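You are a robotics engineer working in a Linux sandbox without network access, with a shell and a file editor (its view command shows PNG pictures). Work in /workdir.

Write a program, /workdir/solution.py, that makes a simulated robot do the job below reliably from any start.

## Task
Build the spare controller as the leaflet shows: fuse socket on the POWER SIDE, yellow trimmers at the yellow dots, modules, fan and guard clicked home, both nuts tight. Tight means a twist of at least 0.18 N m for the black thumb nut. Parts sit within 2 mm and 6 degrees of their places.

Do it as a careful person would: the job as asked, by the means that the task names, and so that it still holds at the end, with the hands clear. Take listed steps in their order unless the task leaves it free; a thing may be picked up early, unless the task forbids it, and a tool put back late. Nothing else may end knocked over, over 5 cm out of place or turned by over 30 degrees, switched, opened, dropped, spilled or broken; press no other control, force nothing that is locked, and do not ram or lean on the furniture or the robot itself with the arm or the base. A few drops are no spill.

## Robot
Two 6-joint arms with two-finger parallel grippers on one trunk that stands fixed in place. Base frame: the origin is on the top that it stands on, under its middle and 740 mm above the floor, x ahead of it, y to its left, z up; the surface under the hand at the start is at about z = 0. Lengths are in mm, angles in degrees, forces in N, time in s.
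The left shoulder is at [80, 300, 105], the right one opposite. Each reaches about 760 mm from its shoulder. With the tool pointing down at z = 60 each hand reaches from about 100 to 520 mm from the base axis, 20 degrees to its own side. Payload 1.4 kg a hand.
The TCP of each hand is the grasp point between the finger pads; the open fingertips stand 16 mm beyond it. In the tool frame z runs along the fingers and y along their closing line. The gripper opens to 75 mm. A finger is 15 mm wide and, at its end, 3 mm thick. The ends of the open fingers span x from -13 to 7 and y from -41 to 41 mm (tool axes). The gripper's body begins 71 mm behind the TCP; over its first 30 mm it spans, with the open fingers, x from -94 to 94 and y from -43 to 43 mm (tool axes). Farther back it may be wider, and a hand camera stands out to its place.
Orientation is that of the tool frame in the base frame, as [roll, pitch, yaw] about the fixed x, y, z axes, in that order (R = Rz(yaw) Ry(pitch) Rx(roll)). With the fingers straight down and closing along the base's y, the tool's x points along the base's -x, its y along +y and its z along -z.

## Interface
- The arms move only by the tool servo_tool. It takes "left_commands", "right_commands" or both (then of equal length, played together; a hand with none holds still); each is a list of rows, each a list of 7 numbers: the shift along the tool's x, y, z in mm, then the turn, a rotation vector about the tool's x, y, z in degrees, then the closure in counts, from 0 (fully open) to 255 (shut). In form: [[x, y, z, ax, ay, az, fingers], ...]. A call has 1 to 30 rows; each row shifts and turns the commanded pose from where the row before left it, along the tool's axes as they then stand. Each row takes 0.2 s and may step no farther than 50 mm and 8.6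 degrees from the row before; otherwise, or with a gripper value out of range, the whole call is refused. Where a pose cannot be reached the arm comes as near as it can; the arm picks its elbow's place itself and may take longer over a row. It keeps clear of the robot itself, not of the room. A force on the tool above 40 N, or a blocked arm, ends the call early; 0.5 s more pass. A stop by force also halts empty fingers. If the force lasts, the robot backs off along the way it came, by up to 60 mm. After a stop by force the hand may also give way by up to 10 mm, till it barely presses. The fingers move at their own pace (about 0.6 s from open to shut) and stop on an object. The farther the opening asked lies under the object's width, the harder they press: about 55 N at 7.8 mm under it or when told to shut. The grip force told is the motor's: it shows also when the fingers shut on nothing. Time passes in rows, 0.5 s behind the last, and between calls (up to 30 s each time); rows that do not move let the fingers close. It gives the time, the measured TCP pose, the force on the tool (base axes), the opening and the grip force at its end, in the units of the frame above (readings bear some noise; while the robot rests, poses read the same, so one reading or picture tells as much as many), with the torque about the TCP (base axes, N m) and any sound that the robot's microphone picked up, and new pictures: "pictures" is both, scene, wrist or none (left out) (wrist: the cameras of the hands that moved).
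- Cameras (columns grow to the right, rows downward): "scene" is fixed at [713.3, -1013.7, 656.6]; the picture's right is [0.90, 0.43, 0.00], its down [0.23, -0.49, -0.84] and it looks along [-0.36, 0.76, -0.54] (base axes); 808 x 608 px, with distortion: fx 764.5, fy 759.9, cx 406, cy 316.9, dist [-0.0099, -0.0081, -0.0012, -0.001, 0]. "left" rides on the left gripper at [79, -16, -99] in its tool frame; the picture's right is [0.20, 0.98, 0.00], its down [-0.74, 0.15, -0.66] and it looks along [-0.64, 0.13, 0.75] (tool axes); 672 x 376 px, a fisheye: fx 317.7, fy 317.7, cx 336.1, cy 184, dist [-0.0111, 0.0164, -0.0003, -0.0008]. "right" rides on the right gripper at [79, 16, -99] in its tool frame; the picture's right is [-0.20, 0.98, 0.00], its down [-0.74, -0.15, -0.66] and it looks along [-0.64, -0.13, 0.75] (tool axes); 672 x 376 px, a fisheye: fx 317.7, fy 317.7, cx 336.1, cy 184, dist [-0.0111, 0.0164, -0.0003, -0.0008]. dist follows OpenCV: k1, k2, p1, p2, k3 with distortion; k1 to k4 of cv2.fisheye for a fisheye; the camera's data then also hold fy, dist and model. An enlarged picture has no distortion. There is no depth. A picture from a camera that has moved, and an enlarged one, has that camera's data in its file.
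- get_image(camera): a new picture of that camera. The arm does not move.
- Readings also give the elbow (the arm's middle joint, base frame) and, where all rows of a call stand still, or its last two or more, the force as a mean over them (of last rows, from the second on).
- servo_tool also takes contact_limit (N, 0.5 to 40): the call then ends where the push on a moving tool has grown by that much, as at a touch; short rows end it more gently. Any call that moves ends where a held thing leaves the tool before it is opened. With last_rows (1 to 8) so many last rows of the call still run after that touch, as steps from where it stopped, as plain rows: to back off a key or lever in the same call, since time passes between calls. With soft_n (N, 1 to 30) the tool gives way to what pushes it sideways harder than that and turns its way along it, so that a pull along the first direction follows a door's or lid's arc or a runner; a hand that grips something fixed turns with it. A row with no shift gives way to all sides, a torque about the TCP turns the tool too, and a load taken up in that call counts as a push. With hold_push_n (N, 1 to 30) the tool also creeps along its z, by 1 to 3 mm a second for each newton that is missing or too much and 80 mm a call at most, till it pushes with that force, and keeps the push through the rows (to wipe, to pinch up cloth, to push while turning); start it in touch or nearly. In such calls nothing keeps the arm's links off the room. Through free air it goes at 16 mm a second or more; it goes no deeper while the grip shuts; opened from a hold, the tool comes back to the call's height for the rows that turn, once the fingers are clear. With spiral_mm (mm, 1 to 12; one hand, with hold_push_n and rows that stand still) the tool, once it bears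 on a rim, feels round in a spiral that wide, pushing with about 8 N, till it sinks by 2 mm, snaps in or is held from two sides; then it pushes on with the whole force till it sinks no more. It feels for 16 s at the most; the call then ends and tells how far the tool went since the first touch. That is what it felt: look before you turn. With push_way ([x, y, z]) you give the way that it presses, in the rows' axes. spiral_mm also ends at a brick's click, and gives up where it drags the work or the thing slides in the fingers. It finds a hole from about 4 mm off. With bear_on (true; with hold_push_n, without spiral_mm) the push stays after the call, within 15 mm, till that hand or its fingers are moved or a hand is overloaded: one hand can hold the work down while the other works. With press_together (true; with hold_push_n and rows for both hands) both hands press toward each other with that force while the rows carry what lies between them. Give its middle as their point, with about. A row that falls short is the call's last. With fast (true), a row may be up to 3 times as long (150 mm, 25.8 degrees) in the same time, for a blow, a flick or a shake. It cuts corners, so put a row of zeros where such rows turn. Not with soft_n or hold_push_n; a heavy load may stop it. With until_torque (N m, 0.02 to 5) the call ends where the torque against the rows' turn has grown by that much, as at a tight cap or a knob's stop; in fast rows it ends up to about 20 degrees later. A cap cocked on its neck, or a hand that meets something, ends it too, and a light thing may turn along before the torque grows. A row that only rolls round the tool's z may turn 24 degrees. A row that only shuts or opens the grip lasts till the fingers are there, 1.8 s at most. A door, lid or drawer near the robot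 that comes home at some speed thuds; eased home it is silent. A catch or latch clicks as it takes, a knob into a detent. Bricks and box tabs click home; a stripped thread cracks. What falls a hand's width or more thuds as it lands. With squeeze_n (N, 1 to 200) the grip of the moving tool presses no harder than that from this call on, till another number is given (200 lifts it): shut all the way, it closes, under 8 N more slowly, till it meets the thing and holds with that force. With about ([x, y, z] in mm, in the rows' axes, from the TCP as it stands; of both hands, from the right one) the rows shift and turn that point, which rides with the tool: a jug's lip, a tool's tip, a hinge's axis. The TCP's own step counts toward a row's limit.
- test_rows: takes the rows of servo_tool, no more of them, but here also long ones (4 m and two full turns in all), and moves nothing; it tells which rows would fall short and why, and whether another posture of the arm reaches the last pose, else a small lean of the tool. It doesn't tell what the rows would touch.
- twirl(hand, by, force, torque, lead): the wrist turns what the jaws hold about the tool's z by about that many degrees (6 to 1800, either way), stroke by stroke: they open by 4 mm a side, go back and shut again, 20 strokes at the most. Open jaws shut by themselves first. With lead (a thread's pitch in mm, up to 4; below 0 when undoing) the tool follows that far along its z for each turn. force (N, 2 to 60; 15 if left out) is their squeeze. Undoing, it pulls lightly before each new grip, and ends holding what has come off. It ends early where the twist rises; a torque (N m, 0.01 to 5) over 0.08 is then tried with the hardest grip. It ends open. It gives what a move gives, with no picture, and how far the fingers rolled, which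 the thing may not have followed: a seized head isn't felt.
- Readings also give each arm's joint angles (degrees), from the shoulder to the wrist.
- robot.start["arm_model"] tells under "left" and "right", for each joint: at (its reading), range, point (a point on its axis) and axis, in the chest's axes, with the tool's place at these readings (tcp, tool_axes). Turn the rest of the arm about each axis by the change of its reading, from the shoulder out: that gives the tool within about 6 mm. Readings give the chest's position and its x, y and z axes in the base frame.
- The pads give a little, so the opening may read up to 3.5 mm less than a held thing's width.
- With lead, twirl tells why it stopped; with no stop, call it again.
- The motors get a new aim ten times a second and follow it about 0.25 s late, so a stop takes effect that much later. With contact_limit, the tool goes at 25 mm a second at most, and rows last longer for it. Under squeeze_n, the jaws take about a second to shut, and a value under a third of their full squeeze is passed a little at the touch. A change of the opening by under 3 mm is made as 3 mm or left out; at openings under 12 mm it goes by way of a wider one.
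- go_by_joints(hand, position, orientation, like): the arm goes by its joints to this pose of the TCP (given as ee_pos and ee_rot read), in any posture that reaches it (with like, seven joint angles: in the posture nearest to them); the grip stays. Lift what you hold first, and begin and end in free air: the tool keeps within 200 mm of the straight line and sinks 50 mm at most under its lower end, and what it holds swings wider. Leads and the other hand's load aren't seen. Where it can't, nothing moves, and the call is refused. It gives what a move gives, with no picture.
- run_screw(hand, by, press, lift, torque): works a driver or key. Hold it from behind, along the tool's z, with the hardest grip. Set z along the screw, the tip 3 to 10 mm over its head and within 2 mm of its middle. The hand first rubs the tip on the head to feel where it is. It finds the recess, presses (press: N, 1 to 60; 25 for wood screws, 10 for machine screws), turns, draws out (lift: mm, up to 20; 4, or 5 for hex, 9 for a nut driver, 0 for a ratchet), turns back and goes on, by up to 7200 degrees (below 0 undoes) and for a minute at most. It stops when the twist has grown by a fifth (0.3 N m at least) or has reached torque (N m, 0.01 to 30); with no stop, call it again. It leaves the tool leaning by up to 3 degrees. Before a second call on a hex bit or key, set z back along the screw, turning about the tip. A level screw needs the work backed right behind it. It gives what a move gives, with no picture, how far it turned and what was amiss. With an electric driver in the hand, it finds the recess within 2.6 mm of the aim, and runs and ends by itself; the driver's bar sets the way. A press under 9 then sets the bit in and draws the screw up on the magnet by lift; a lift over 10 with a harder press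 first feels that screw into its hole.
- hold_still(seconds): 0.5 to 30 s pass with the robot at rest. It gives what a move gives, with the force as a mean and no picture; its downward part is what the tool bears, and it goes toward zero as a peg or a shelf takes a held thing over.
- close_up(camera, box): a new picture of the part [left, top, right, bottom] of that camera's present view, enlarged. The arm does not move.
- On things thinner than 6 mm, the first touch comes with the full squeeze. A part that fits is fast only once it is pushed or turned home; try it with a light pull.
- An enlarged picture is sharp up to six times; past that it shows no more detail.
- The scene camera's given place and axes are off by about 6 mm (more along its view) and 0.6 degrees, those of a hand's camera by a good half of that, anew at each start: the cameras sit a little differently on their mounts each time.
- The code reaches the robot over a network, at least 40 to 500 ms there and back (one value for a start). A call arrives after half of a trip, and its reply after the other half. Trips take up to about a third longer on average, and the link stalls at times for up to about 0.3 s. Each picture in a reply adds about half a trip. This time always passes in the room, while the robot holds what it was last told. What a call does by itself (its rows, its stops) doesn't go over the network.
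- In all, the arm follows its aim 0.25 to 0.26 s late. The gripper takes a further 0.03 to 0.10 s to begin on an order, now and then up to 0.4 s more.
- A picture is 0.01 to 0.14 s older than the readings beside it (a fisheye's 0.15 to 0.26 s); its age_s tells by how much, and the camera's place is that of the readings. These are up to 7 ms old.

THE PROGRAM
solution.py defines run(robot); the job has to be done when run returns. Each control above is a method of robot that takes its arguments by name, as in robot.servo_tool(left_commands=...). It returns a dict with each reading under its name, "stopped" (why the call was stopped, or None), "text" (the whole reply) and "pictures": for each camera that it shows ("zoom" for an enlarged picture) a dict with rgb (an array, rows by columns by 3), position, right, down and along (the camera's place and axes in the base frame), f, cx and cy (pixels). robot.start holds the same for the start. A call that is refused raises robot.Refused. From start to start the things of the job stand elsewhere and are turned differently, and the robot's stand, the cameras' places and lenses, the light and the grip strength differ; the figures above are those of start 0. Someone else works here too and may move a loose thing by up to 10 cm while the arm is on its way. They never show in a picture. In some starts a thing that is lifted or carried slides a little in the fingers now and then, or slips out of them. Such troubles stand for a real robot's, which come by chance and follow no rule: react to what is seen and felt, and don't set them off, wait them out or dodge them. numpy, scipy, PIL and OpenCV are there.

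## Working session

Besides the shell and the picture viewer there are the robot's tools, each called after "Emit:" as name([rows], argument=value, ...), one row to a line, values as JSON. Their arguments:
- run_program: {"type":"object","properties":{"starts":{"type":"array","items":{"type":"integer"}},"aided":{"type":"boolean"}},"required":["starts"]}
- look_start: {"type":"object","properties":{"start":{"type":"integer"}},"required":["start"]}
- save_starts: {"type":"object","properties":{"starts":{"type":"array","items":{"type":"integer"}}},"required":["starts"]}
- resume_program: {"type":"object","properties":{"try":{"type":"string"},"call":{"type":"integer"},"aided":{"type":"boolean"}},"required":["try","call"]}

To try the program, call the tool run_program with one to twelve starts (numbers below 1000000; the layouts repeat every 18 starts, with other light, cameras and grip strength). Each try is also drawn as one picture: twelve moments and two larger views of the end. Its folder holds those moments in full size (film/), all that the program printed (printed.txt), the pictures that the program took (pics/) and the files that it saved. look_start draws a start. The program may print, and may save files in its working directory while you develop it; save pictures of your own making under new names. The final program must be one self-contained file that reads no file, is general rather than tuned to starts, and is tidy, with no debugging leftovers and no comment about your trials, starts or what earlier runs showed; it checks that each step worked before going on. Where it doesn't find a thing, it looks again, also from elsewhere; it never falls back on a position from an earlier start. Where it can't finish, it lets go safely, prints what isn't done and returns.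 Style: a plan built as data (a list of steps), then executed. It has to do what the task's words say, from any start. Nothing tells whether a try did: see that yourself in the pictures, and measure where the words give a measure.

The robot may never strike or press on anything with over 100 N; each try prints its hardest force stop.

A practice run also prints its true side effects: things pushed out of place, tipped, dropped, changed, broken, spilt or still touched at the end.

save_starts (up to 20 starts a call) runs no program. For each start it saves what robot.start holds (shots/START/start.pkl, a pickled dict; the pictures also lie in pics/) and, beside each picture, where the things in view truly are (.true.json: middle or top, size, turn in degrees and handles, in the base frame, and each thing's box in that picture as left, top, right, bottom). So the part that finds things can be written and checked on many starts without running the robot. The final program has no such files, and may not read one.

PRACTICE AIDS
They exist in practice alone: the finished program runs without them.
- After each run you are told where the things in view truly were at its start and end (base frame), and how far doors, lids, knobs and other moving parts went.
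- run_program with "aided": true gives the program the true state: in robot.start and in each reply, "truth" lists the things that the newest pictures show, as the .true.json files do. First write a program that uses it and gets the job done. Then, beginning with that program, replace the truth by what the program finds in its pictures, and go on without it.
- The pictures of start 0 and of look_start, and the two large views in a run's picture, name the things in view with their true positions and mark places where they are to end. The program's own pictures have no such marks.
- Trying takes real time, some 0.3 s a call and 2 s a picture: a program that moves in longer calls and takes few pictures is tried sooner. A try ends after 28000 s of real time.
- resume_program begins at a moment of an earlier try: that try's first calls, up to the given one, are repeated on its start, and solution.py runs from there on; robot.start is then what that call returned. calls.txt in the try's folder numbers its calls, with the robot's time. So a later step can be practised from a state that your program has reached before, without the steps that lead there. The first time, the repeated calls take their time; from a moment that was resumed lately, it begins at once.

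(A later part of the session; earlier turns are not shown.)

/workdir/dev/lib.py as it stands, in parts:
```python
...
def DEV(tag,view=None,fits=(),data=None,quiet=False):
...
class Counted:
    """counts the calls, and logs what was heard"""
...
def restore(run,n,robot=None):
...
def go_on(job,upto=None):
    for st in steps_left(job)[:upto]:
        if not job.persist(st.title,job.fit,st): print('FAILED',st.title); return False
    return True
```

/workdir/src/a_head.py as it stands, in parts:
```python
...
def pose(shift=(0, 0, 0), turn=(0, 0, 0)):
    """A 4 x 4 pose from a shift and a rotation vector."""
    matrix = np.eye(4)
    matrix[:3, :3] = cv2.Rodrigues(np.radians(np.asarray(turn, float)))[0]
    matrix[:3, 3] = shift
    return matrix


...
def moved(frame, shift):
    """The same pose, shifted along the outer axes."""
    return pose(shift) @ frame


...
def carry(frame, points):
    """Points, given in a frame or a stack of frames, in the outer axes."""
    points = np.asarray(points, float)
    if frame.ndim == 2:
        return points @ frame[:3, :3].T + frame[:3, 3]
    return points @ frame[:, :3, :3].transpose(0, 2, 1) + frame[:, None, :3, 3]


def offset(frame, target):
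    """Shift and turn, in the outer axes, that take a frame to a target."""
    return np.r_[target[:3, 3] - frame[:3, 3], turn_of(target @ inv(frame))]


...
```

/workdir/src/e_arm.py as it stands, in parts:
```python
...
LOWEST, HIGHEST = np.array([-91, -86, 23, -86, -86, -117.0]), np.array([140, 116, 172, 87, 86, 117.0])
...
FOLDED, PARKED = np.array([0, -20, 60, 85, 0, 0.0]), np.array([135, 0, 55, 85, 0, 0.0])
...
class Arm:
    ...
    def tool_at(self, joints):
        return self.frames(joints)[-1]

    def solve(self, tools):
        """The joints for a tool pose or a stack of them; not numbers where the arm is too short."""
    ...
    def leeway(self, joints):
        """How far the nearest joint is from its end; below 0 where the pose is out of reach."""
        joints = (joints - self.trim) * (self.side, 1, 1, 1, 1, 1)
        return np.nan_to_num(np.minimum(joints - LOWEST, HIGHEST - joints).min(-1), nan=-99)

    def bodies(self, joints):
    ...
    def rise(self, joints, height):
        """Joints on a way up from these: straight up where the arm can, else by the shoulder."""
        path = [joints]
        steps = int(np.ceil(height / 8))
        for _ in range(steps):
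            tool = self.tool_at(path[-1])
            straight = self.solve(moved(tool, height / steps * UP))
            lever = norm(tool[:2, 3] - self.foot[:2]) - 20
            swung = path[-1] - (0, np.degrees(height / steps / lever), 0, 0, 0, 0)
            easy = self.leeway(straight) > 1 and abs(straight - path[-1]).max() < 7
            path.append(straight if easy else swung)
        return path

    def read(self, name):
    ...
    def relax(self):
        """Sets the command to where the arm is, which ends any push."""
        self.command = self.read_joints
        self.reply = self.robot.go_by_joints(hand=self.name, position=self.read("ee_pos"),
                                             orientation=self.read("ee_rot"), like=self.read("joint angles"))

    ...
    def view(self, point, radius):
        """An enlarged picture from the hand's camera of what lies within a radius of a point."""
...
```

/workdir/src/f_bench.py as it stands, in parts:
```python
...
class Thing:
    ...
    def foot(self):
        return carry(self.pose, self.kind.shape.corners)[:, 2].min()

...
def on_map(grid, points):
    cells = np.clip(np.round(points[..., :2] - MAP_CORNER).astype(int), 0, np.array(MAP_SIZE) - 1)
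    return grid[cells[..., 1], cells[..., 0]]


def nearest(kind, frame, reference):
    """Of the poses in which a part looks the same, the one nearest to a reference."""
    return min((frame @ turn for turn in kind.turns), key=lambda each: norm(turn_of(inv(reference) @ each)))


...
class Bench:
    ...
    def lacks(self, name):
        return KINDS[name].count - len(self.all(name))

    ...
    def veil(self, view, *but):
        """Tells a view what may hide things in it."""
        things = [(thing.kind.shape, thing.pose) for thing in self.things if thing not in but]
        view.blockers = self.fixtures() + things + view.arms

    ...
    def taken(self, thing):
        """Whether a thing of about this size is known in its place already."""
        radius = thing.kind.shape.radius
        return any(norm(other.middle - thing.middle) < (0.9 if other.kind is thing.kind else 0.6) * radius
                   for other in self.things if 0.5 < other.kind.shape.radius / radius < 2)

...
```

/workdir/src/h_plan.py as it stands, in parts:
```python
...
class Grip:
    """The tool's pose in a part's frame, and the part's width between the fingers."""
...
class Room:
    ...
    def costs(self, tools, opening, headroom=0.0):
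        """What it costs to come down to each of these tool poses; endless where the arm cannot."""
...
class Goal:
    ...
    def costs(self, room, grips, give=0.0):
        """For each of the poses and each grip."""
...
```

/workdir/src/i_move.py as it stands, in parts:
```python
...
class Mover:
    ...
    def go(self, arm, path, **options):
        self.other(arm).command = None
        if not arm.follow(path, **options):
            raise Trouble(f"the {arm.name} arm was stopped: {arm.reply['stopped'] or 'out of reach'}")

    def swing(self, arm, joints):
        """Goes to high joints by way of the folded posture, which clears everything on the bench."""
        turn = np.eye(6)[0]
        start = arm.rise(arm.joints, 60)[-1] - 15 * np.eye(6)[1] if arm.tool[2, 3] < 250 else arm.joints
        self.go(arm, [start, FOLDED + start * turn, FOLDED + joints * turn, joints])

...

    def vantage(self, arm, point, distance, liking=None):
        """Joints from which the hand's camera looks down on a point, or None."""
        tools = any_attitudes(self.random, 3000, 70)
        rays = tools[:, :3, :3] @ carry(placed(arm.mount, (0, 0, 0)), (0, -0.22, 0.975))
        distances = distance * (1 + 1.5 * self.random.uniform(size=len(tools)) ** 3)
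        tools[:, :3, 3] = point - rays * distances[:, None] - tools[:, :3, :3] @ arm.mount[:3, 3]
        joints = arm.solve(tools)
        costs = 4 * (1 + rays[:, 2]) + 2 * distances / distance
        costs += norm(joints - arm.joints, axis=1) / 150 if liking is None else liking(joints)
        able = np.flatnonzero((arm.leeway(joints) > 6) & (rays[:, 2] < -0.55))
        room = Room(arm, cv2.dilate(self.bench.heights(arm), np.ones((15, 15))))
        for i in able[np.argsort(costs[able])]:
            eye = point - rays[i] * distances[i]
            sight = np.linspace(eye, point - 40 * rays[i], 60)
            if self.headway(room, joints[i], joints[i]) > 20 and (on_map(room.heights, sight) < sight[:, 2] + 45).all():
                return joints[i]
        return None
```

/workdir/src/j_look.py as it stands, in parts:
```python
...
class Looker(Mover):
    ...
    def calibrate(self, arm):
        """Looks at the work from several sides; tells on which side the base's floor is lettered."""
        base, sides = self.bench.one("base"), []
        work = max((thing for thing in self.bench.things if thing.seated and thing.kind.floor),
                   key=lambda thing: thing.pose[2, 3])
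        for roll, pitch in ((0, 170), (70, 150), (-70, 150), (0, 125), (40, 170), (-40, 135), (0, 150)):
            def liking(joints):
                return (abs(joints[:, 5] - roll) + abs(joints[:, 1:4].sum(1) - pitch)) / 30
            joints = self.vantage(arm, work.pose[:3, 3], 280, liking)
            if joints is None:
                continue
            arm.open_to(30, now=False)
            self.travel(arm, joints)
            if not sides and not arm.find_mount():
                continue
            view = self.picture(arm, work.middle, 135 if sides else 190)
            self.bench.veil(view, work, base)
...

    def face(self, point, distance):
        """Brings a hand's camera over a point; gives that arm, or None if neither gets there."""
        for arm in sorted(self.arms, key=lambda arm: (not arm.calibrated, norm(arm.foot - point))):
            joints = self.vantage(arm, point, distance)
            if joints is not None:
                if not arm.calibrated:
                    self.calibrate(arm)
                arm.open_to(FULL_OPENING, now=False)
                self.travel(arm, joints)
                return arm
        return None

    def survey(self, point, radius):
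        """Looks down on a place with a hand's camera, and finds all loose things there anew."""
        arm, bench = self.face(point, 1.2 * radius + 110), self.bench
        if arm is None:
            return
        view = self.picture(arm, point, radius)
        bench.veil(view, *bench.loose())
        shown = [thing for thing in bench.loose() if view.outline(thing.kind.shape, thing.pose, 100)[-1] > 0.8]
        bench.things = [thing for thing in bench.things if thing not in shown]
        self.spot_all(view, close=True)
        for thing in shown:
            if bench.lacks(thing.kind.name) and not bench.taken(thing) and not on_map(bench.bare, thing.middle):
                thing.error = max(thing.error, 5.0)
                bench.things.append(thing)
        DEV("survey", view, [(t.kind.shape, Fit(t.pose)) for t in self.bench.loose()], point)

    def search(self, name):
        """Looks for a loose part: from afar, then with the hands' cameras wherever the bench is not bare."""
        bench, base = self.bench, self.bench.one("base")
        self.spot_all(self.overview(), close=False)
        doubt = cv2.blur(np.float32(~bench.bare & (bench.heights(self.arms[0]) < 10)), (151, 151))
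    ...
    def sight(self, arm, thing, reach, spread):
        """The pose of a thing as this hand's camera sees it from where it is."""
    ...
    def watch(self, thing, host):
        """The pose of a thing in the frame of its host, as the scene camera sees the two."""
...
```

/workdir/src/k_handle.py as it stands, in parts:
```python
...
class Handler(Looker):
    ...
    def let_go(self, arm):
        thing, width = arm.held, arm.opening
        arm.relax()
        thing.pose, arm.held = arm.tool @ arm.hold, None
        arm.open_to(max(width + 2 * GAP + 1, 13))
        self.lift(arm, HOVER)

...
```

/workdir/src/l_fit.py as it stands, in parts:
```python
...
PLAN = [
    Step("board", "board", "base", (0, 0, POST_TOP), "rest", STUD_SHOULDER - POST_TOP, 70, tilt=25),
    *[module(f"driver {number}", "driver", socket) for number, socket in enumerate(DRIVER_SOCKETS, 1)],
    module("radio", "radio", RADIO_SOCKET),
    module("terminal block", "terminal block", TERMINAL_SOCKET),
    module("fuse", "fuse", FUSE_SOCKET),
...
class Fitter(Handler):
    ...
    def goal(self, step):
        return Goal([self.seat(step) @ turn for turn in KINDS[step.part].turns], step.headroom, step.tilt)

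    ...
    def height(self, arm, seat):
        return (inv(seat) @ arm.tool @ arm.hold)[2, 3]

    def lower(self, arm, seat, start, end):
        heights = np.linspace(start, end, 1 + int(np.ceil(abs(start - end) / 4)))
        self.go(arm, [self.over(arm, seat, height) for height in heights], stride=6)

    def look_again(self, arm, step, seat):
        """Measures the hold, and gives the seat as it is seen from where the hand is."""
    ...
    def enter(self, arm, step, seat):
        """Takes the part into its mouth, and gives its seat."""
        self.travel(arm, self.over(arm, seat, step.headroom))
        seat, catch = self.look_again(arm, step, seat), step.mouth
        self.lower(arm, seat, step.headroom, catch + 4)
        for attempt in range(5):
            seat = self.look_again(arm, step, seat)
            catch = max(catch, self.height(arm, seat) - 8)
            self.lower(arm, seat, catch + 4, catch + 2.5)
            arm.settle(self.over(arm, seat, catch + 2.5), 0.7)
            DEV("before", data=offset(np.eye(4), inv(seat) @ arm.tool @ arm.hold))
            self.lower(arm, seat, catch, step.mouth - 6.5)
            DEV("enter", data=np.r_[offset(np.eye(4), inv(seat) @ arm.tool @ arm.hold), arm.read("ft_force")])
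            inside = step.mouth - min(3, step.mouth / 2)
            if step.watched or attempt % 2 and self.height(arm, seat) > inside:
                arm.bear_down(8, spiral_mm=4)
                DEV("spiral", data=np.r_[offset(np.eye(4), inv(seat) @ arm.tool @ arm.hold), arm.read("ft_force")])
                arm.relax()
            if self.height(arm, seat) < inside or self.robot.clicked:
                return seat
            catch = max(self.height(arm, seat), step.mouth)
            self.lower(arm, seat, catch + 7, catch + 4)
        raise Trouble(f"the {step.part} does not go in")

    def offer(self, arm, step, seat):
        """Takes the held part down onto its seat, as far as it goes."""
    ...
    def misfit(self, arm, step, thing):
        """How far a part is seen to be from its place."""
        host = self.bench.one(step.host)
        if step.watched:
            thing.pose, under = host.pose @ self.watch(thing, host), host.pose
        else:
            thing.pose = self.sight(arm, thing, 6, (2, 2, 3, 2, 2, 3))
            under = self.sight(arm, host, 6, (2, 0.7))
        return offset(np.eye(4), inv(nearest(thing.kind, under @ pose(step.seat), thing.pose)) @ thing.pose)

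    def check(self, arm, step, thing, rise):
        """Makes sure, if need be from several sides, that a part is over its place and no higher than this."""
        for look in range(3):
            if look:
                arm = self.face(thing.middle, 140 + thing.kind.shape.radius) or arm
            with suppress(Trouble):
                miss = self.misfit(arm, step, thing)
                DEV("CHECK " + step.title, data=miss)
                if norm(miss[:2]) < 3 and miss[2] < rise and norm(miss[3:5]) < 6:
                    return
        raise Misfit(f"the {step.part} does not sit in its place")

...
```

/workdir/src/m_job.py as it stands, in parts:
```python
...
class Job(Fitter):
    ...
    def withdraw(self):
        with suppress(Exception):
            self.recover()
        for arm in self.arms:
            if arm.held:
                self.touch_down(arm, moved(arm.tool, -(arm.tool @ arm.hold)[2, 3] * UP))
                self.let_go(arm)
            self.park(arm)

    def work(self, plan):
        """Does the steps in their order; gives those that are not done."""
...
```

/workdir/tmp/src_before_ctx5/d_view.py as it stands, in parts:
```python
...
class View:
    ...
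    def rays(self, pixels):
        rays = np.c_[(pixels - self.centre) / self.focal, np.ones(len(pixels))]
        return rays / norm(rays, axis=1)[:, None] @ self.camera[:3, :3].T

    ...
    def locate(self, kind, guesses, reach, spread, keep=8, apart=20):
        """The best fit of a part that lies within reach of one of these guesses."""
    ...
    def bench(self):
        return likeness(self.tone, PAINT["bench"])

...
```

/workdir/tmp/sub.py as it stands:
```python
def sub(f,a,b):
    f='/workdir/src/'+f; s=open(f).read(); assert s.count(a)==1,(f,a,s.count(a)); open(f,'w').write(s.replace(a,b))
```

View /workdir/tmp/a.png

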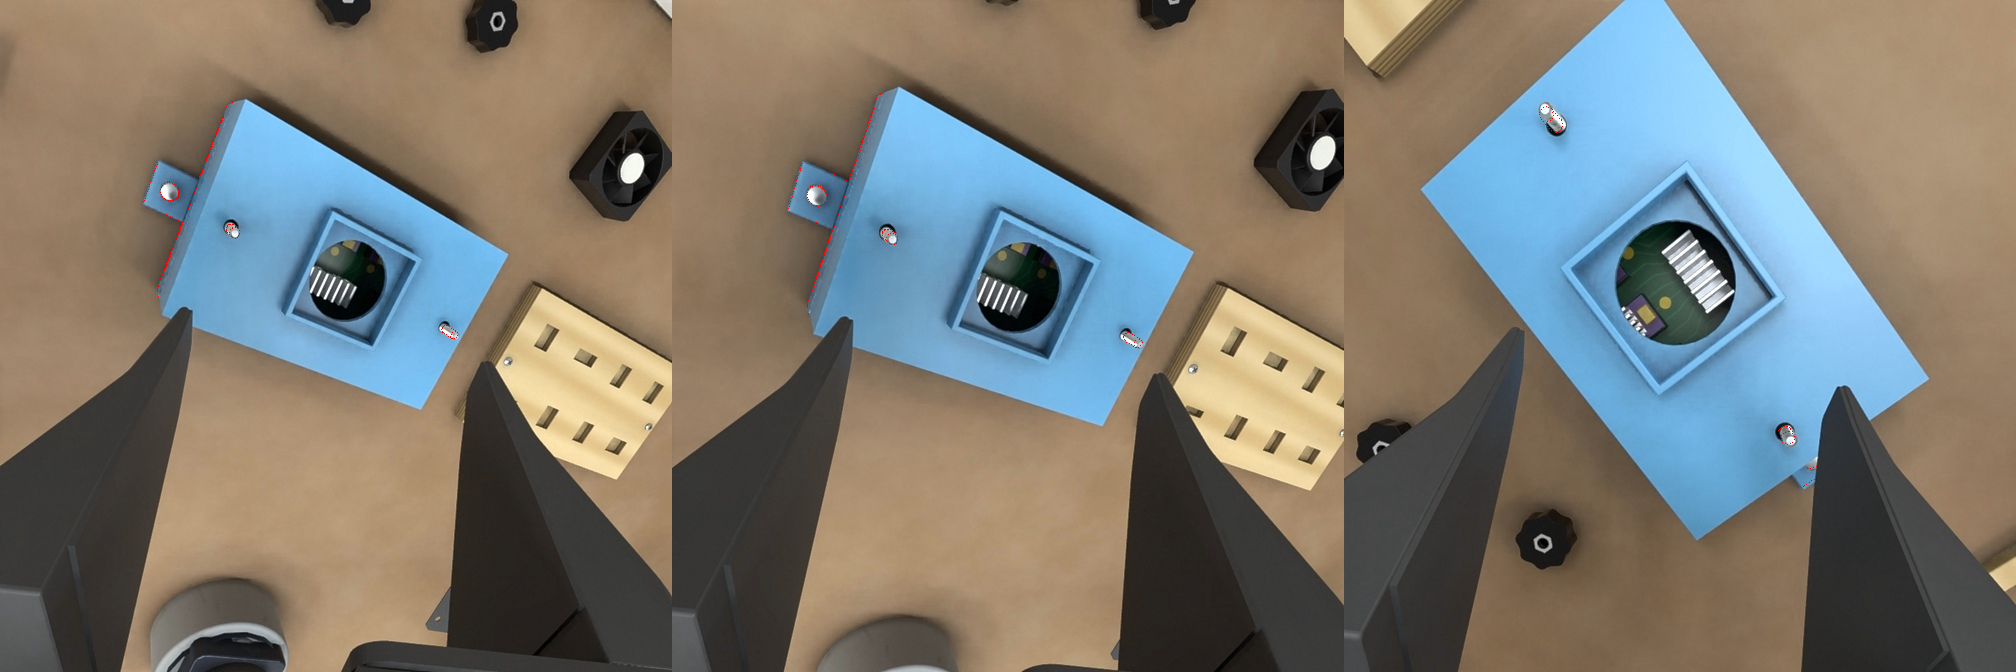

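```bash
cd /workdir; python3 - <<'EOF'
import sys; sys.path.insert(0,'/workdir/tmp')
from sub import sub
sub('e_arm.py','''        """How far the nearest joint is from its end; below 0 where the pose is out of reach."""
        joints = (joints - self.trim) * (self.side, 1, 1, 1, 1, 1)
        return np.nan_to_num(np.minimum(joints - LOWEST, HIGHEST - joints).min(-1), nan=-99)
''','''        """How far the nearest joint is from its end, or the wrist from the arm's axis; below 0 if out of reach."""
        joints = (joints - self.trim) * (self.side, 1, 1, 1, 1, 1)
        leans = np.radians(np.cumsum(joints[..., 1:4], -1))
        out = 20 + np.sin(leans) @ (264, 245, 74) - 60 * np.cos(leans[..., 1])
        return np.nan_to_num(np.minimum(np.minimum(joints - LOWEST, HIGHEST - joints).min(-1), out / 3 - 17), nan=-99)
''')
sub('e_arm.py','''        """Joints on a way up from these: straight up where the arm can, else by the shoulder."""
        path = [joints]
        steps = int(np.ceil(height / 8))
        for _ in range(steps):
            tool = self.tool_at(path[-1])
            straight = self.solve(moved(tool, height / steps * UP))
            lever = norm(tool[:2, 3] - self.foot[:2]) - 20
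            swung = path[-1] - (0, np.degrees(height / steps / lever), 0, 0, 0, 0)
            easy = self.leeway(straight) > 1 and abs(straight - path[-1]).max() < 7
            path.append(straight if easy else swung)
        return path
''','''        """Joints on a way up from these: straight up where the arm can, else by the shoulder or the elbow."""
        path, steps = [joints], int(np.ceil(height / 8))
        for _ in range(steps):
            last, frames = path[-1], self.frames(path[-1])
            options = [self.solve(moved(frames[-1], height / steps * UP))]
            for joint in (1, 2):
                lever = carry(inv(frames[0]), frames[-1][:3, 3])[0] - carry(inv(frames[0]), frames[joint][:3, 3])[0]
                options.append(last - np.eye(6)[joint] * np.degrees(height / steps / max(lever, 70)))
            least = min(1, self.leeway(last)) - 1e-6
            path.append(next((each for each in options if self.leeway(each) > least and abs(each - last).max() < 7), last))
        return path
''')
sub('i_move.py','''        start = arm.rise(arm.joints, 60)[-1] - 15 * np.eye(6)[1] if arm.tool[2, 3] < 250 else arm.joints
        self.go(arm, [start, FOLDED + start * turn, FOLDED + joints * turn, joints])''','''        start = arm.rise(arm.joints, np.clip(260 - arm.tool[2, 3], 1, 170))[::-7][::-1]
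        self.go(arm, [*start, FOLDED + start[-1] * turn, FOLDED + joints * turn, joints])''')
sub('i_move.py','''    def vantage(self, arm, point, distance, liking=None):
        """Joints from which the hand's camera looks down on a point, or None."""''','''    def vantage(self, arm, point, distance, slant=0, liking=None):
        """Joints from which the hand's camera looks down on a point, if it can at this slant; or None."""''')
sub('i_move.py','''costs = 4 * (1 + rays[:, 2]) + 2 * distances / distance''','''costs = (4 + slant / 5) * abs(np.cos(np.radians(slant)) + rays[:, 2]) + 2 * distances / distance''')
sub('j_look.py','self.vantage(arm, work.pose[:3, 3], 280, liking)','self.vantage(arm, work.pose[:3, 3], 280, liking=liking)')
sub('j_look.py','def face(self, point, distance):','def face(self, point, distance, slant=0):')
sub('j_look.py','joints = self.vantage(arm, point, distance)','joints = self.vantage(arm, point, distance, slant)')
sub('j_look.py','''        for thing in shown:
            if bench.lacks(thing.kind.name) and not bench.taken(thing) and not on_map(bench.bare, thing.middle):
                thing.error = max(thing.error, 5.0)
                bench.things.append(thing)
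''','''        for thing in shown:
            if bench.lacks(thing.kind.name) and not bench.taken(thing):
                bench.veil(view)
                fit = view.locate(thing.kind, [thing.pose], 12, (6, 6, 4, 4, 4, 6))
                if fit.score > GOOD_FIT:
                    bench.put(thing, fit.pose)
                if fit.score > GOOD_FIT or not on_map(bench.bare, thing.middle):
                    thing.error = 1.5 if fit.score > GOOD_FIT else max(thing.error, 5.0)
                    bench.things.append(thing)
''')
sub('l_fit.py','''        seat, catch = self.look_again(arm, step, seat), step.mouth
        self.lower(arm, seat, step.headroom, catch + 4)
        for attempt in range(5):
''','''        for height in (step.mouth + 22, step.mouth + 4):
            if height < step.headroom - 8:
                seat = self.look_again(arm, step, seat)
                self.lower(arm, seat, self.height(arm, seat), height)
        catch = step.mouth
        for attempt in range(5):
''')
sub('l_fit.py','''        """How far a part is seen to be from its place."""
        host = self.bench.one(step.host)
        if step.watched:
            thing.pose, under = host.pose @ self.watch(thing, host), host.pose
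        else:
            thing.pose = self.sight(arm, thing, 6, (2, 2, 3, 2, 2, 3))
            under = self.sight(arm, host, 6, (2, 0.7))
        return offset(np.eye(4), inv(nearest(thing.kind, under @ pose(step.seat), thing.pose)) @ thing.pose)
''','''        """How far a part is seen to be from its place, less what an error along the line of sight explains."""
        seen = thing.pose = self.sight(arm, thing, 6, (2, 2, 3, 2, 2, 3))
        seat = nearest(thing.kind, self.sight(arm, self.bench.one(step.host), 6, (2, 0.7)) @ pose(step.seat), seen)
        miss, ray = offset(np.eye(4), inv(seat) @ seen), carry(inv(seat) @ arm.tool, arm.mount[:3, 3])
        ray /= norm(ray)
        return miss - np.r_[ray, 0, 0, 0] * (miss[:2] @ ray[:2]) / (ray[:2] @ ray[:2] + 0.3)
''')
sub('l_fit.py','''            if look:
                arm = self.face(thing.middle, 140 + thing.kind.shape.radius) or arm
''','''            if look or step.watched:
                arm = self.face(thing.middle, 150 + thing.kind.shape.radius, slant=50 if step.watched else 30) or arm
''')
sub('l_fit.py','miss[2] < rise and','-3.5 < miss[2] < rise and')
sub('m_job.py','''    with suppress(Trouble):
        job.withdraw()''','''    with suppress(Exception):
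        job.withdraw()''')
EOF
cat > solution.py <<'EOF'
import sys; sys.path.insert(0,'/workdir/dev')
import lib
def run(robot):
    job=lib.restore('032_start11',573,robot)
    step=lib.PLAN[9]; arm=job.arms[0]
    job.offer(arm,step,job.goal(step).poses[int(job.goal(step).costs(job.journey[1].room,[lib.Grip(lib.inv(arm.hold),56)],1.5)[:,0].argmin())])
    job.offered=arm,arm.held; job.let_go(arm)
    for k in range(3):
        a=job.face(job.offered[1].middle,250,50); lib.DEV('MISFIT',data=job.misfit(a,step,job.offered[1]))
    lib.go_on(job)
    job.withdraw()
EOF
```

```text
(no output)
```

Emit:
resume_program(try="032_start11", call=573)

```text
start 11: the program ran to its end; ended at 1608 s after 381 calls; force stops 0; side effects: none; picture: runs/033_start11/film.png
truly, at the start (base frame, mm): circuit board middle [138.0, 111.0, 10.0], turned 88.0 degrees; blue hood middle [385.0, 349.0, 23.0], turned -83.0 degrees; motor driver middle [463.0, -218.0, 8.0], turned -82.0 degrees; motor driver middle [234.0, -72.0, 8.0], turned 163.0 degrees; motor driver middle [149.0, -6.0, 8.0], turned -174.0 degrees; motor driver middle [460.0, -285.0, 8.0], turned 175.0 degrees; motor driver middle [103.0, -56.0, 8.0], turned -154.0 degrees; red fuse middle [361.0, -64.0, 4.0], turned 137.0 degrees; terminal block middle [475.0, -39.0, 7.0], turned -132.0 degrees; radio module middle [155.0, -110.0, 8.0], turned 161.0 degrees; black fan middle [436.0, -109.0, 10.0], turned 170.0 degrees; white fan guard middle [382.0, -337.0, 5.0], turned 111.0 degrees; black thumb nut middle [418.0, 102.0, 8.0], turned -90.0 degrees; black thumb nut middle [451.0, 23.0, 8.0], turned 155.0 degrees; t-shaped letter middle [345.0, -455.0, 9.0], turned 175.0 degrees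; l-shaped letter middle [260.0, -455.0, 9.0], turned 80.0 degrees
truly, at the end (base frame, mm): circuit board middle [294.0, 50.0, 20.0], turned -90.0 degrees; blue hood middle [294.0, 51.0, 38.0], turned -90.0 degrees; motor driver middle [322.0, 24.0, 24.0], turned -90.0 degrees; motor driver middle [321.0, 102.0, 24.0], turned -90.0 degrees; motor driver middle [321.0, 76.0, 24.0], turned -89.0 degrees; motor driver middle [321.0, 50.0, 24.0], turned -90.0 degrees; red fuse middle [261.0, 96.0, 23.0], turned 91.0 degrees; terminal block middle [259.0, 49.0, 23.0], turned -90.0 degrees; radio module middle [263.0, 3.0, 22.0], turned -90.0 degrees; black fan middle [294.0, 51.0, 61.0], turned -90.0 degrees; white fan guard middle [294.0, 51.0, 69.0], turned -90.0 degrees; black thumb nut middle [295.0, 118.0, 58.0], turned -39.0 degrees; black thumb nut middle [295.0, -18.0, 58.0], turned 104.0 degrees
```

```bash
cd /workdir; cat runs/033_start11/printed.txt; grep -v -E ' lag |spot |sight nut|  >|survey' runs/033_start11/log.txt | cut -c1-200 | head -150
```

```text
576 hold hood 0.91x0.81/0.72 [ 0.1 -0.2 -0.1 -0.   0.1  0.  56.1]
577 watch hood 0.71x1.00/0.43 0.84x0.94/0.44 [-0.34 -0.62  0.4  -0.12 -0.07  0.1  -1.21 -0.04  0.92 -0.6   0.14  0.  ]
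577 line up  [ 1.7  3.2 61.5  0.3 -0.1 -0.2]
579 hold hood 0.89x0.81/0.73 [-0.   0.2  0.2 -0.  -0.1 -0.1 56.1]
580 watch hood 0.82x1.00/0.42 0.82x0.91/0.45 [-0.4  -0.61  0.55 -0.08 -0.05  0.09 -0.92 -0.37  0.88 -0.68  0.14 -0.12]
580 line up  [-1.6 -0.2 26.4 -0.1  0.2 -0.1]
582 hold hood 0.85x0.82/0.72 [ 0.1 -0.1 -0.5 -0.1  0.1 -0.  56.1]
583 watch hood 0.52x1.00/0.41 0.78x0.94/0.37 [-0.28  0.58  0.36  0.01 -0.32  0.14  0.55  0.52  0.64 -0.42  0.07 -0.18]
583 line up  [-1.13 -0.13  8.57 -0.14  0.06 -0.08]
587 before  [0.26 0.37 5.6  0.06 0.06 0.11]
588 enter  [-1.21 -0.52  4.08 -0.04  0.26  0.02 -0.5  -0.4   3.7 ]
589 spiral  [-3.54  1.94  1.34 -1.23  0.74 -0.15  1.8  -0.8   8.  ]
592 hold hood 0.86x0.84/0.72 [ 0.2  0.2 -0.1  0.3  0.5 -0.  56.1]
593 watch hood 0.53x1.00/0.44 0.79x0.93/0.28 [-0.57  0.43  1.04  0.02 -0.11  0.14 -0.28  0.86  1.11 -0.12  0.11 -0.08]
593 line up  [ 1.44  1.4   6.71  0.34 -0.46  0.09]
597 before  [0.27 0.32 6.16 0.15 0.04 0.02]
598 enter  [-0.87  0.25  1.42 -0.35 -0.07  0.07  0.4   2.    3.4 ]
599 spiral  [ 1.5  -0.54  1.14 -0.45 -0.59  0.77 -1.    0.7   6.9 ]
602 touch  [ 8.   -0.8   1.44  1.85  0.26 -0.15  0.04 -1.2   1.2  -1.1 ]
608 sight hood 0.71x0.86/0.98 [ 0.89 -0.87 -0.46 -0.39  0.21 -0.09]
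609 sight base 0.88x0.89/0.39 [ 0.45 -0.3  -0.24 -0.13  0.13  0.06]
609 MISFIT  [-0.05  0.81 -0.12 -0.07 -0.01 -0.03]
612 sight hood 0.74x0.83/0.97 [ 0.36 -0.98  0.74 -0.21 -0.14 -0.13]
613 sight base 0.94x0.96/0.30 [ 1.06 -1.55  0.32 -0.19 -0.34  0.09]
613 MISFIT  [ 0.36  0.48 -0.18  0.26  0.14 -0.18]
616 sight hood 0.70x0.85/0.98 [-0.45  0.78 -1.02  0.18  0.17  0.11]
617 sight base 0.93x0.89/0.38 [ 0.29 -0.45 -0.52 -0.08  0.19  0.05]
617 MISFIT  [-0.07  0.8  -0.06 -0.11  0.07 -0.03]
620 sight hood 0.73x0.85/0.98 [-0.42 -0.81 -0.12  0.01 -0.07 -0.11]
621 sight base 0.83x0.89/0.39 [-0.17 -1.18 -0.57 -0.08  0.14 -0.05]
621 CHECK hood  [-0.09  0.82 -0.06 -0.13  0.06 -0.04]
621 CHECKPOINT hood done  [wall 93 cpu 5] t=1012
628 route fan right  [   1.1    4.    50.     9.   425.9 -114.7    9.6]
631 sight fan 0.89x0.87/1.00 [ 2.06 -1.67 -4.18 -0.24 -0.34  0.11]
636 at grip  [-1.09  0.14 -3.52 -0.16  0.24  0.1   9.59 -0.17]
638 shut  [48.9 50.   0.7 -0.3  1.3  0.2 -0.1 -0.3]
640 hold fan 0.87x0.88/0.89 [ 0.9 -0.3 -0.1  0.1  0.   0.3 48.9]
640 CHECKPOINT fan held  [wall 114 cpu 8] t=1045
643 hold fan 0.90x0.76/0.89 [-0.7  0.5  0.1 -0.  -0.  -0.3 48.9]
644 sight hood 0.95x0.93/0.40 [-0.79  0.23 -0.36  0.42  0.15 -0.01]
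644 line up  [ 1.4   1.86 19.13  0.91 -0.24  0.09]
646 hold fan 0.91x0.82/0.89 [ 0.5 -0.2 -0.4 -0.2  0.1  0.1 48.9]
647 sight hood 0.94x0.99/0.37 [-0.69  0.02 -0.29  0.46  0.05 -0.06]
647 line up  [ 0.79  0.65 10.68  0.65 -0.53  0.11]
650 before  [ 0.29  0.27 11.7   0.27 -0.11 -0.07]
651 enter  [-0.4   0.68  6.5  -0.22  0.07  0.28  0.2   1.5   0.1 ]
652 pushed  [ 0.05 -0.71  0.07 -1.99  1.2   0.33 18.    0.2   0.2  11.5 ]
653 pushed  [ 0.4 -1.6 -1.  -3.4  2.   0.3 24.  -0.9 -1.1 19.5]
656 CHECKPOINT fan offered  [wall 133 cpu 9] t=1065
657 sight fan 0.93x0.82/0.82 [ 0.29 -0.31 -0.59 -3.25  2.47  0.34]
658 sight hood 0.95x0.99/0.39 [-1.12  0.68 -0.72  0.37  0.28  0.09]
658 CHECK fan  [-0.04 -0.03  1.83 -0.32 -0.15  0.54]
661 sight fan 0.94x0.81/0.83 [0.04 0.34 0.33 0.15 0.02 0.01]
667 touch  [ 8.   -0.05  0.1   1.34  0.25 -0.13  0.06  1.3   1.8   0.1 ]
668 poked  [-0.28 -0.16 -0.73  1.69 -1.87 -0.18 18.   -0.8   1.9  11.5 ]
669 poked  [-0.8 -0.5 -3.2  2.6 -3.2 -0.2 24.  -2.5  0.5 18.6]
671 CHECKPOINT fan done  [wall 148 cpu 11] t=1082
674 route guard right  [   1.1    4.    56.     9.   369.  -343.7    4.8]
677 sight guard 0.82x1.00/1.00 [-0.78 -0.71 -3.98 -0.49  0.8   0.02]
682 at grip  [ 0.03  0.33 -0.54 -0.11  0.08 -0.19  9.16 -0.16]
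683 shut  [54.8 56.   0.2  0.  -0.3 -0.1 -0.  -0.3]
685 hold guard 0.78x0.99/0.96 [ 1.2 -0.5  0.4  0.  -0.   0.2 54.8]
685 CHECKPOINT guard held  [wall 163 cpu 14] t=1103
688 hold guard 0.94x0.88/0.96 [-0.3  0.3 -0.4 -0.1 -0.  -0.1 54.8]
689 sight hood 0.93x0.99/0.28 [-0.57  0.29 -0.46  0.44  0.14  0.04]
689 line up  [ 1.  -0.3 27.2  0.2  0.5 -0.3]
691 hold guard 0.98x0.83/0.96 [ 0.  -0.2 -0.1  0.1  0.   0.  54.8]
692 sight hood 0.94x0.98/0.36 [-0.23 -0.14 -0.14  0.48  0.05 -0.07]
692 line up  [ 1.21 -0.29  6.46  0.4  -0.18  0.05]
696 before  [-1.   -0.96  9.73 -0.19  0.22  0.07]
697 enter  [ 0.32 -0.44  0.06 -0.   -0.15 -0.26  1.5   0.9   3.8 ]
698 pushed  [ 1.11 -1.29 -2.21 -1.77  0.89 -0.18 18.   -0.3   0.5  12.3 ]
699 pushed  [ 1.4 -1.9 -5.1 -3.   1.2 -0.2 24.   0.8  0.2 20.8]
702 CHECKPOINT guard offered  [wall 187 cpu 15] t=1126
702 CHECKPOINT guard done  [wall 187 cpu 16] t=1126
709 route nut left  [  1.2   4.   24.8   0.  445.5  20.3   7.4]
717 at grip  [ 1.25 -0.55  3.74 -0.28 -0.49  0.24  1.89  0.03]
719 shut  [23.7 24.8 -2.8  2.  -4.9  0.8  0.9  0.1]
721 hold nut 0.80x0.83/0.91 [ 1.9 -1.  -0.7  1.3  0.1 -0.1 23.7]
721 CHECKPOINT nut 1 held  [wall 211 cpu 18] t=1165
724 hold nut 0.83x0.79/0.91 [-0.2 -0.1  0.3  0.2 -0.1  0.3 23.7]
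725 sight hood 0.99x0.96/0.19 [-2.12  0.36  1.31  0.07  0.24 -0.09]
725 line up  [ 0.9  0.9 29.2 -0.   0.3  0.4]
727 hold nut 0.85x0.78/0.90 [-0.6  0.2  0.3  0.2 -0.  -0.1 23.7]
728 sight hood 1.00x0.95/0.18 [-2.52 -0.28  1.34  0.03  0.36 -0.08]
728 line up  [-0.09  1.08 16.45  0.16  0.38  0.3 ]
730 before  [ 0.11  0.33 17.79  0.06 -0.02 -0.1 ]
731 enter  [ 0.03  0.34 12.7  -0.14 -0.62 -0.2   1.8  -0.8   0.3 ]
733 touch  [ 8.    0.77  0.58  5.71 -0.4  -0.48 -0.11  0.7  -0.9   0.1 ]
736 CHECKPOINT nut 1 offered  [wall 229 cpu 20] t=1181
738 sight hood 0.99x0.96/0.18 [-1.52  0.59  1.84  0.09 -0.08 -0.07]
738 CHECK nut 1  [ 0.73  0.78  5.46  0.73 -0.19  0.27]
746 stroke  [ 28.    8.    0.6  -1.5   2.  103.4  23.9 289.9 -21.1  57.3]
753 stroke  [ 30.    4.   -0.7   0.5   0.  102.4  23.9 289.6 -21.8  56.5]
760 stroke  [ 25.    5.   -0.6  -0.3   1.7 108.8  23.9 290.1 -21.2  56.7]
767 stroke  [ 30.    6.    0.9  -3.9   2.9 108.3  23.9 289.1 -21.7  55.8]
775 stroke  [ 30.    5.   -0.5  -1.    2.5 107.7  23.9 290.4 -21.1  55.2]
783 stroke  [ 30.    2.    1.5  -4.2   1.7 107.2  23.9 288.8 -21.8  54.9]
790 stroke  [ 30.    3.    0.9  -3.7   2.  106.8  23.9 289.2 -20.2  53.9]
798 stroke  [ 30.    3.   -0.8   0.2   1.6 105.3  23.7 289.1 -21.8  54.4]
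806 stroke  [ 30.    2.    0.4  -2.2   2.4 102.4  23.9 289.5 -21.6  53.4]
813 stroke  [ 25.   25.   -0.6  -0.8   1.4 108.9  23.5 289.6 -20.8  53.1]
821 stroke  [  30.   -11.     1.2   -1.     1.1 -100.4   23.9  290.2  -21.5   51.9]
823 notch  [ 30.   -3.    2.7  -0.1 -98.   23.9]
824 notch  [ 40.   -2.8   3.6   0.3 -90.5  23.9]
825 notch  [ 50.   -3.5   3.1   0.4 -84.   23.9]
830 sight hood 0.80x0.98/0.53 [-0.74  0.43  0.88 -0.1  -0.51  0.03]
830 CHECK nut 1  [ 1.48 -0.32  1.1  -1.54  0.14 -8.04]
830 CHECKPOINT nut 1 done  [wall 399 cpu 26] t=1375
833 route nut left  [  1.    4.   24.8   0.  413.2  99.8   7.4]
841 at grip  [ 0.43  0.8  -1.83  0.1   0.24  0.08  1.4   0.02]
843 shut  [23.7 24.8 -1.3  0.3  0.3  0.1  0.1 -0.1]
845 hold nut 0.80x0.84/0.89 [ 0.7 -0.4  0.5  0.1 -0.4  0.  23.7]
845 CHECKPOINT nut 2 held  [wall 414 cpu 28] t=1395
848 hold nut 0.82x0.79/0.87 [-0.3  0.1 -0.2 -0.   0.1  0.2 23.7]
849 sight hood 0.79x0.95/0.58 [-0.77  0.95  0.1  -0.02 -0.13  0.08]
849 line up  [-1.  -2.1 28.   0.2 -0.1 -0.2]
851 hold nut 0.84x0.79/0.85 [-0.1  0.3  0.  -0.   0.   0.  23.7]
852 sight hood 0.88x0.96/0.51 [-0.9   0.91 -0.08 -0.04 -0.16  0.03]
852 line up  [-0.3 -0.6 20.8  0.1 -0.1  0. ]
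853 before  [ 0.26 -0.08 17.8  -0.13  0.03 -0.  ]
854 enter  [-0.25  0.07 10.01 -0.13  0.13 -0.   -0.1   0.    0.3 ]
856 touch  [ 8.   -0.25 -0.59  6.06 -0.03  0.27  0.    0.    0.2   0.3 ]
859 CHECKPOINT nut 2 offered  [wall 432 cpu 30] t=1411
861 sight hood 0.80x0.96/0.57 [-0.64  0.74  0.33 -0.04 -0.12  0.06]
861 CHECK nut 2  [-0.8  -0.15  6.26  1.24  0.15  0.15]
869 stroke  [ 26.    2.    1.4  -1.4   1.1 102.   23.9 289.8 115.8  56.6]
877 stroke  [ 30.    6.    1.2  -2.5   2.  101.5  23.7 289.9 115.8  56. ]
885 stroke  [ 30.    3.   -1.1  -0.8   0.5 101.4  23.7 289.8 115.4  55.1]
893 stroke  [ 30.    3.   -0.4  -0.8   1.8 101.2  23.9 289.4 115.7  54.2]
901 stroke  [ 30.    3.    0.5  -2.3   2.2 101.1  23.7 289.7 115.6  54.3]
909 stroke  [ 30.    3.    1.1  -1.8   3.4 101.1  23.7 289.8 115.4  53.9]
916 stroke  [ 30.    6.    2.1  -4.2   2.5 101.1  23.9 289.6 115.1  53.4]
924 stroke  [ 30.    5.    2.2  -3.9   3.7 100.6  23.7 289.1 116.1  51.6]
932 stroke  [ 30.    3.    0.9  -2.1   3.7  99.9  23.7 289.  115.2  52.4]
940 stroke  [ 30.   -6.   -0.2   3.1  -1.2  50.9  23.7 289.5 115.8  50.8]
942 notch  [24.  -0.6 -1.4 -0.4 53.8 23.7]
943 notch  [43.   0.4 -1.9 -0.8 60.5 23.7]
948 sight hood 0.72x0.98/0.48 [-2.1   1.48  0.25  0.18  0.04  0.02]
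948 CHECK nut 2  [  0.2   -1.11   1.45  -0.12  -1.17 -16.24]
948 CHECKPOINT nut 2 done  [wall 612 cpu 35] t=1594
```

View /workdir/runs/033_start11/film.png

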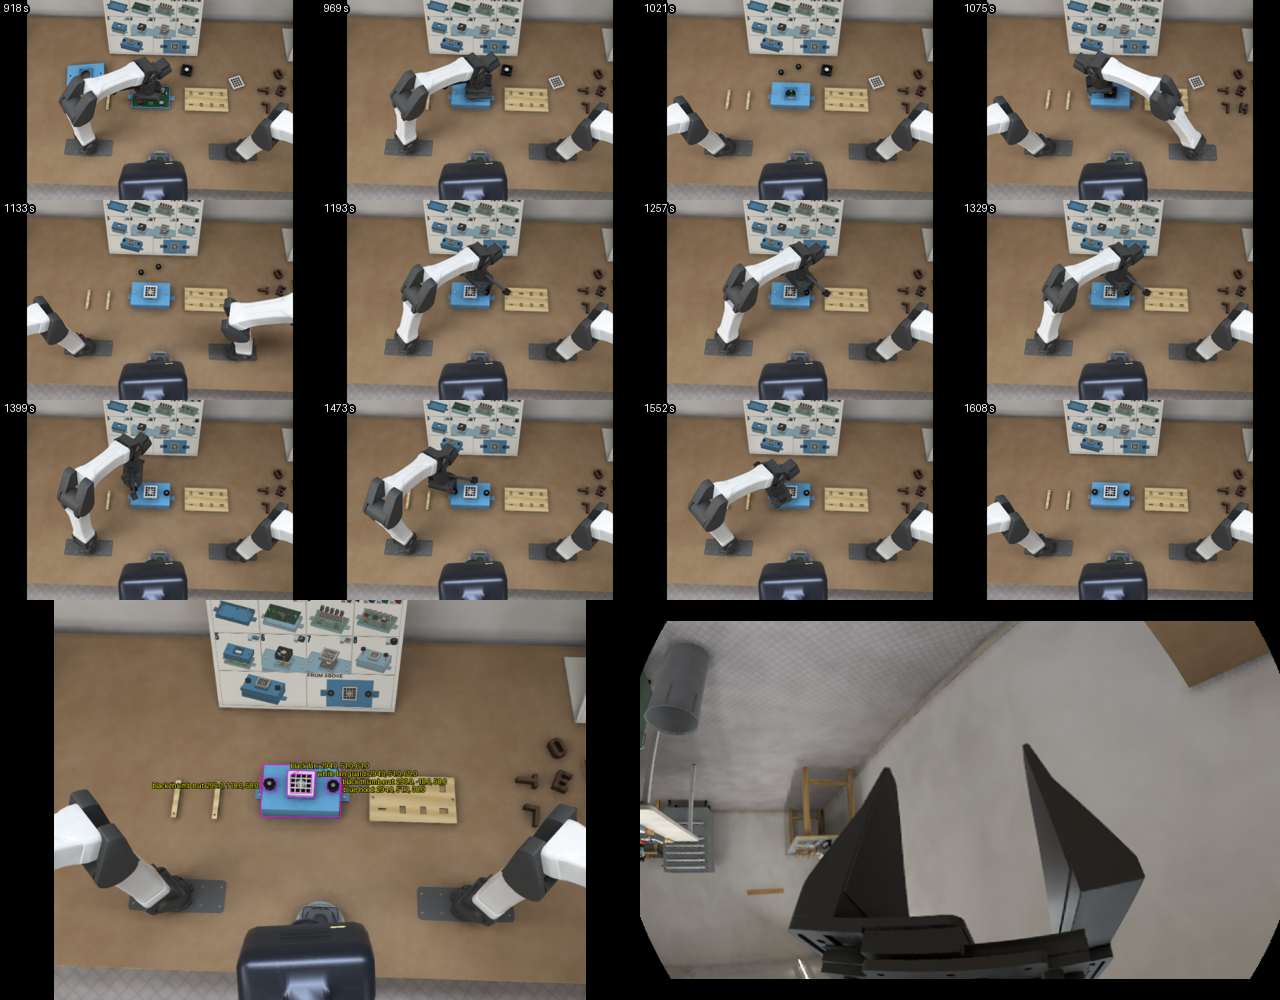

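```bash
cd /workdir; for d in runs/011_* runs/010_*; do echo $d $(stat -c '%w' $d | cut -c12-19) $(stat -c '%y' $d/survey.pkl | cut -c12-19) $(stat -c '%y' $d/film.png | cut -c12-19); done; du -sh runs; df -h /workdir | tail -1; du -sh runs/033_start11/*
```

```text
runs/011_start106 10:31:48 10:32:10 00:00:00
runs/011_start107 10:31:48 10:32:08 00:00:00
runs/011_start108 10:32:04 10:32:25 00:00:00
runs/011_start109 10:31:48 10:32:07 00:00:00
runs/011_start110 10:32:06 10:32:25 00:00:00
runs/011_start111 10:32:05 10:32:24 00:00:00
runs/011_start112 10:32:19 10:32:37 00:00:00
runs/011_start113 10:32:19 10:32:39 00:00:00
runs/011_start114 10:32:18 10:32:36 00:00:00
runs/011_start115 10:31:47 10:32:08 00:00:00
runs/011_start116 10:32:05 10:32:25 00:00:00
runs/011_start117 10:32:19 10:32:38 00:00:00
runs/010_start100 10:30:58 10:31:13 00:00:00
runs/010_start101 10:30:43 10:31:00 00:00:00
runs/010_start102 10:30:56 10:31:13 00:00:00
runs/010_start103 10:30:44 10:31:01 00:00:00
runs/010_start104 10:30:44 10:31:02 00:00:00
runs/010_start105 10:30:44 10:31:03 00:00:00
2.2G	runs
/dev/vda        252G  3.7G   78G   5% /
27M	runs/033_start11/c
24K	runs/033_start11/calls.txt
2.6M	runs/033_start11/film
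1.2M	runs/033_start11/film.png
16K	runs/033_start11/log.txt
39M	runs/033_start11/pics
0	runs/033_start11/printed.txt
256K	runs/033_start11/replies.txt
4.0K	runs/033_start11/solution.py
13M	runs/033_start11/v
```

```bash
cd /workdir; python3 - <<'EOF'
import sys; sys.path.insert(0,'/workdir/tmp')
from sub import sub
sub('l_fit.py','''                arm.relax()
            if self.height(arm, seat) < inside or self.robot.clicked:
                return seat
''','''            if self.height(arm, seat) < inside or self.robot.clicked:
                return seat
''')
EOF
cat > dev/full.py <<'EOF'
import sys; sys.path.insert(0,'/workdir/dev')
import lib
def run(robot):
    lib.run(lib.Counted(robot))
    lib.DEV('END',data=f'maxrss {__import__("resource").getrusage(0).ru_maxrss//1024} MB wall {lib.time.time()-lib.T0:.0f} cpu {lib.time.process_time():.0f}')
EOF
cp dev/full.py solution.py
cat > tmp/s.sh <<'EOF'
#!/bin/bash
# summary of runs: s.sh 034
for d in /workdir/runs/$1*; do echo "== $(basename $d) layout $(( ${d##*start} % 18 ))"; grep -E 'TROUBLE|END|EXC|Error|drag' $d/log.txt | cut -c1-${2:-220}; grep -E 'CHECKPOINT .*(done|bearings)' $d/log.txt | awk '{printf "%s:%s%s ", $1,$3,($4=="done"||$3=="bearings")?"":$4}'; echo; done
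EOF
chmod +x tmp/s.sh
```

```text
(no output)
```

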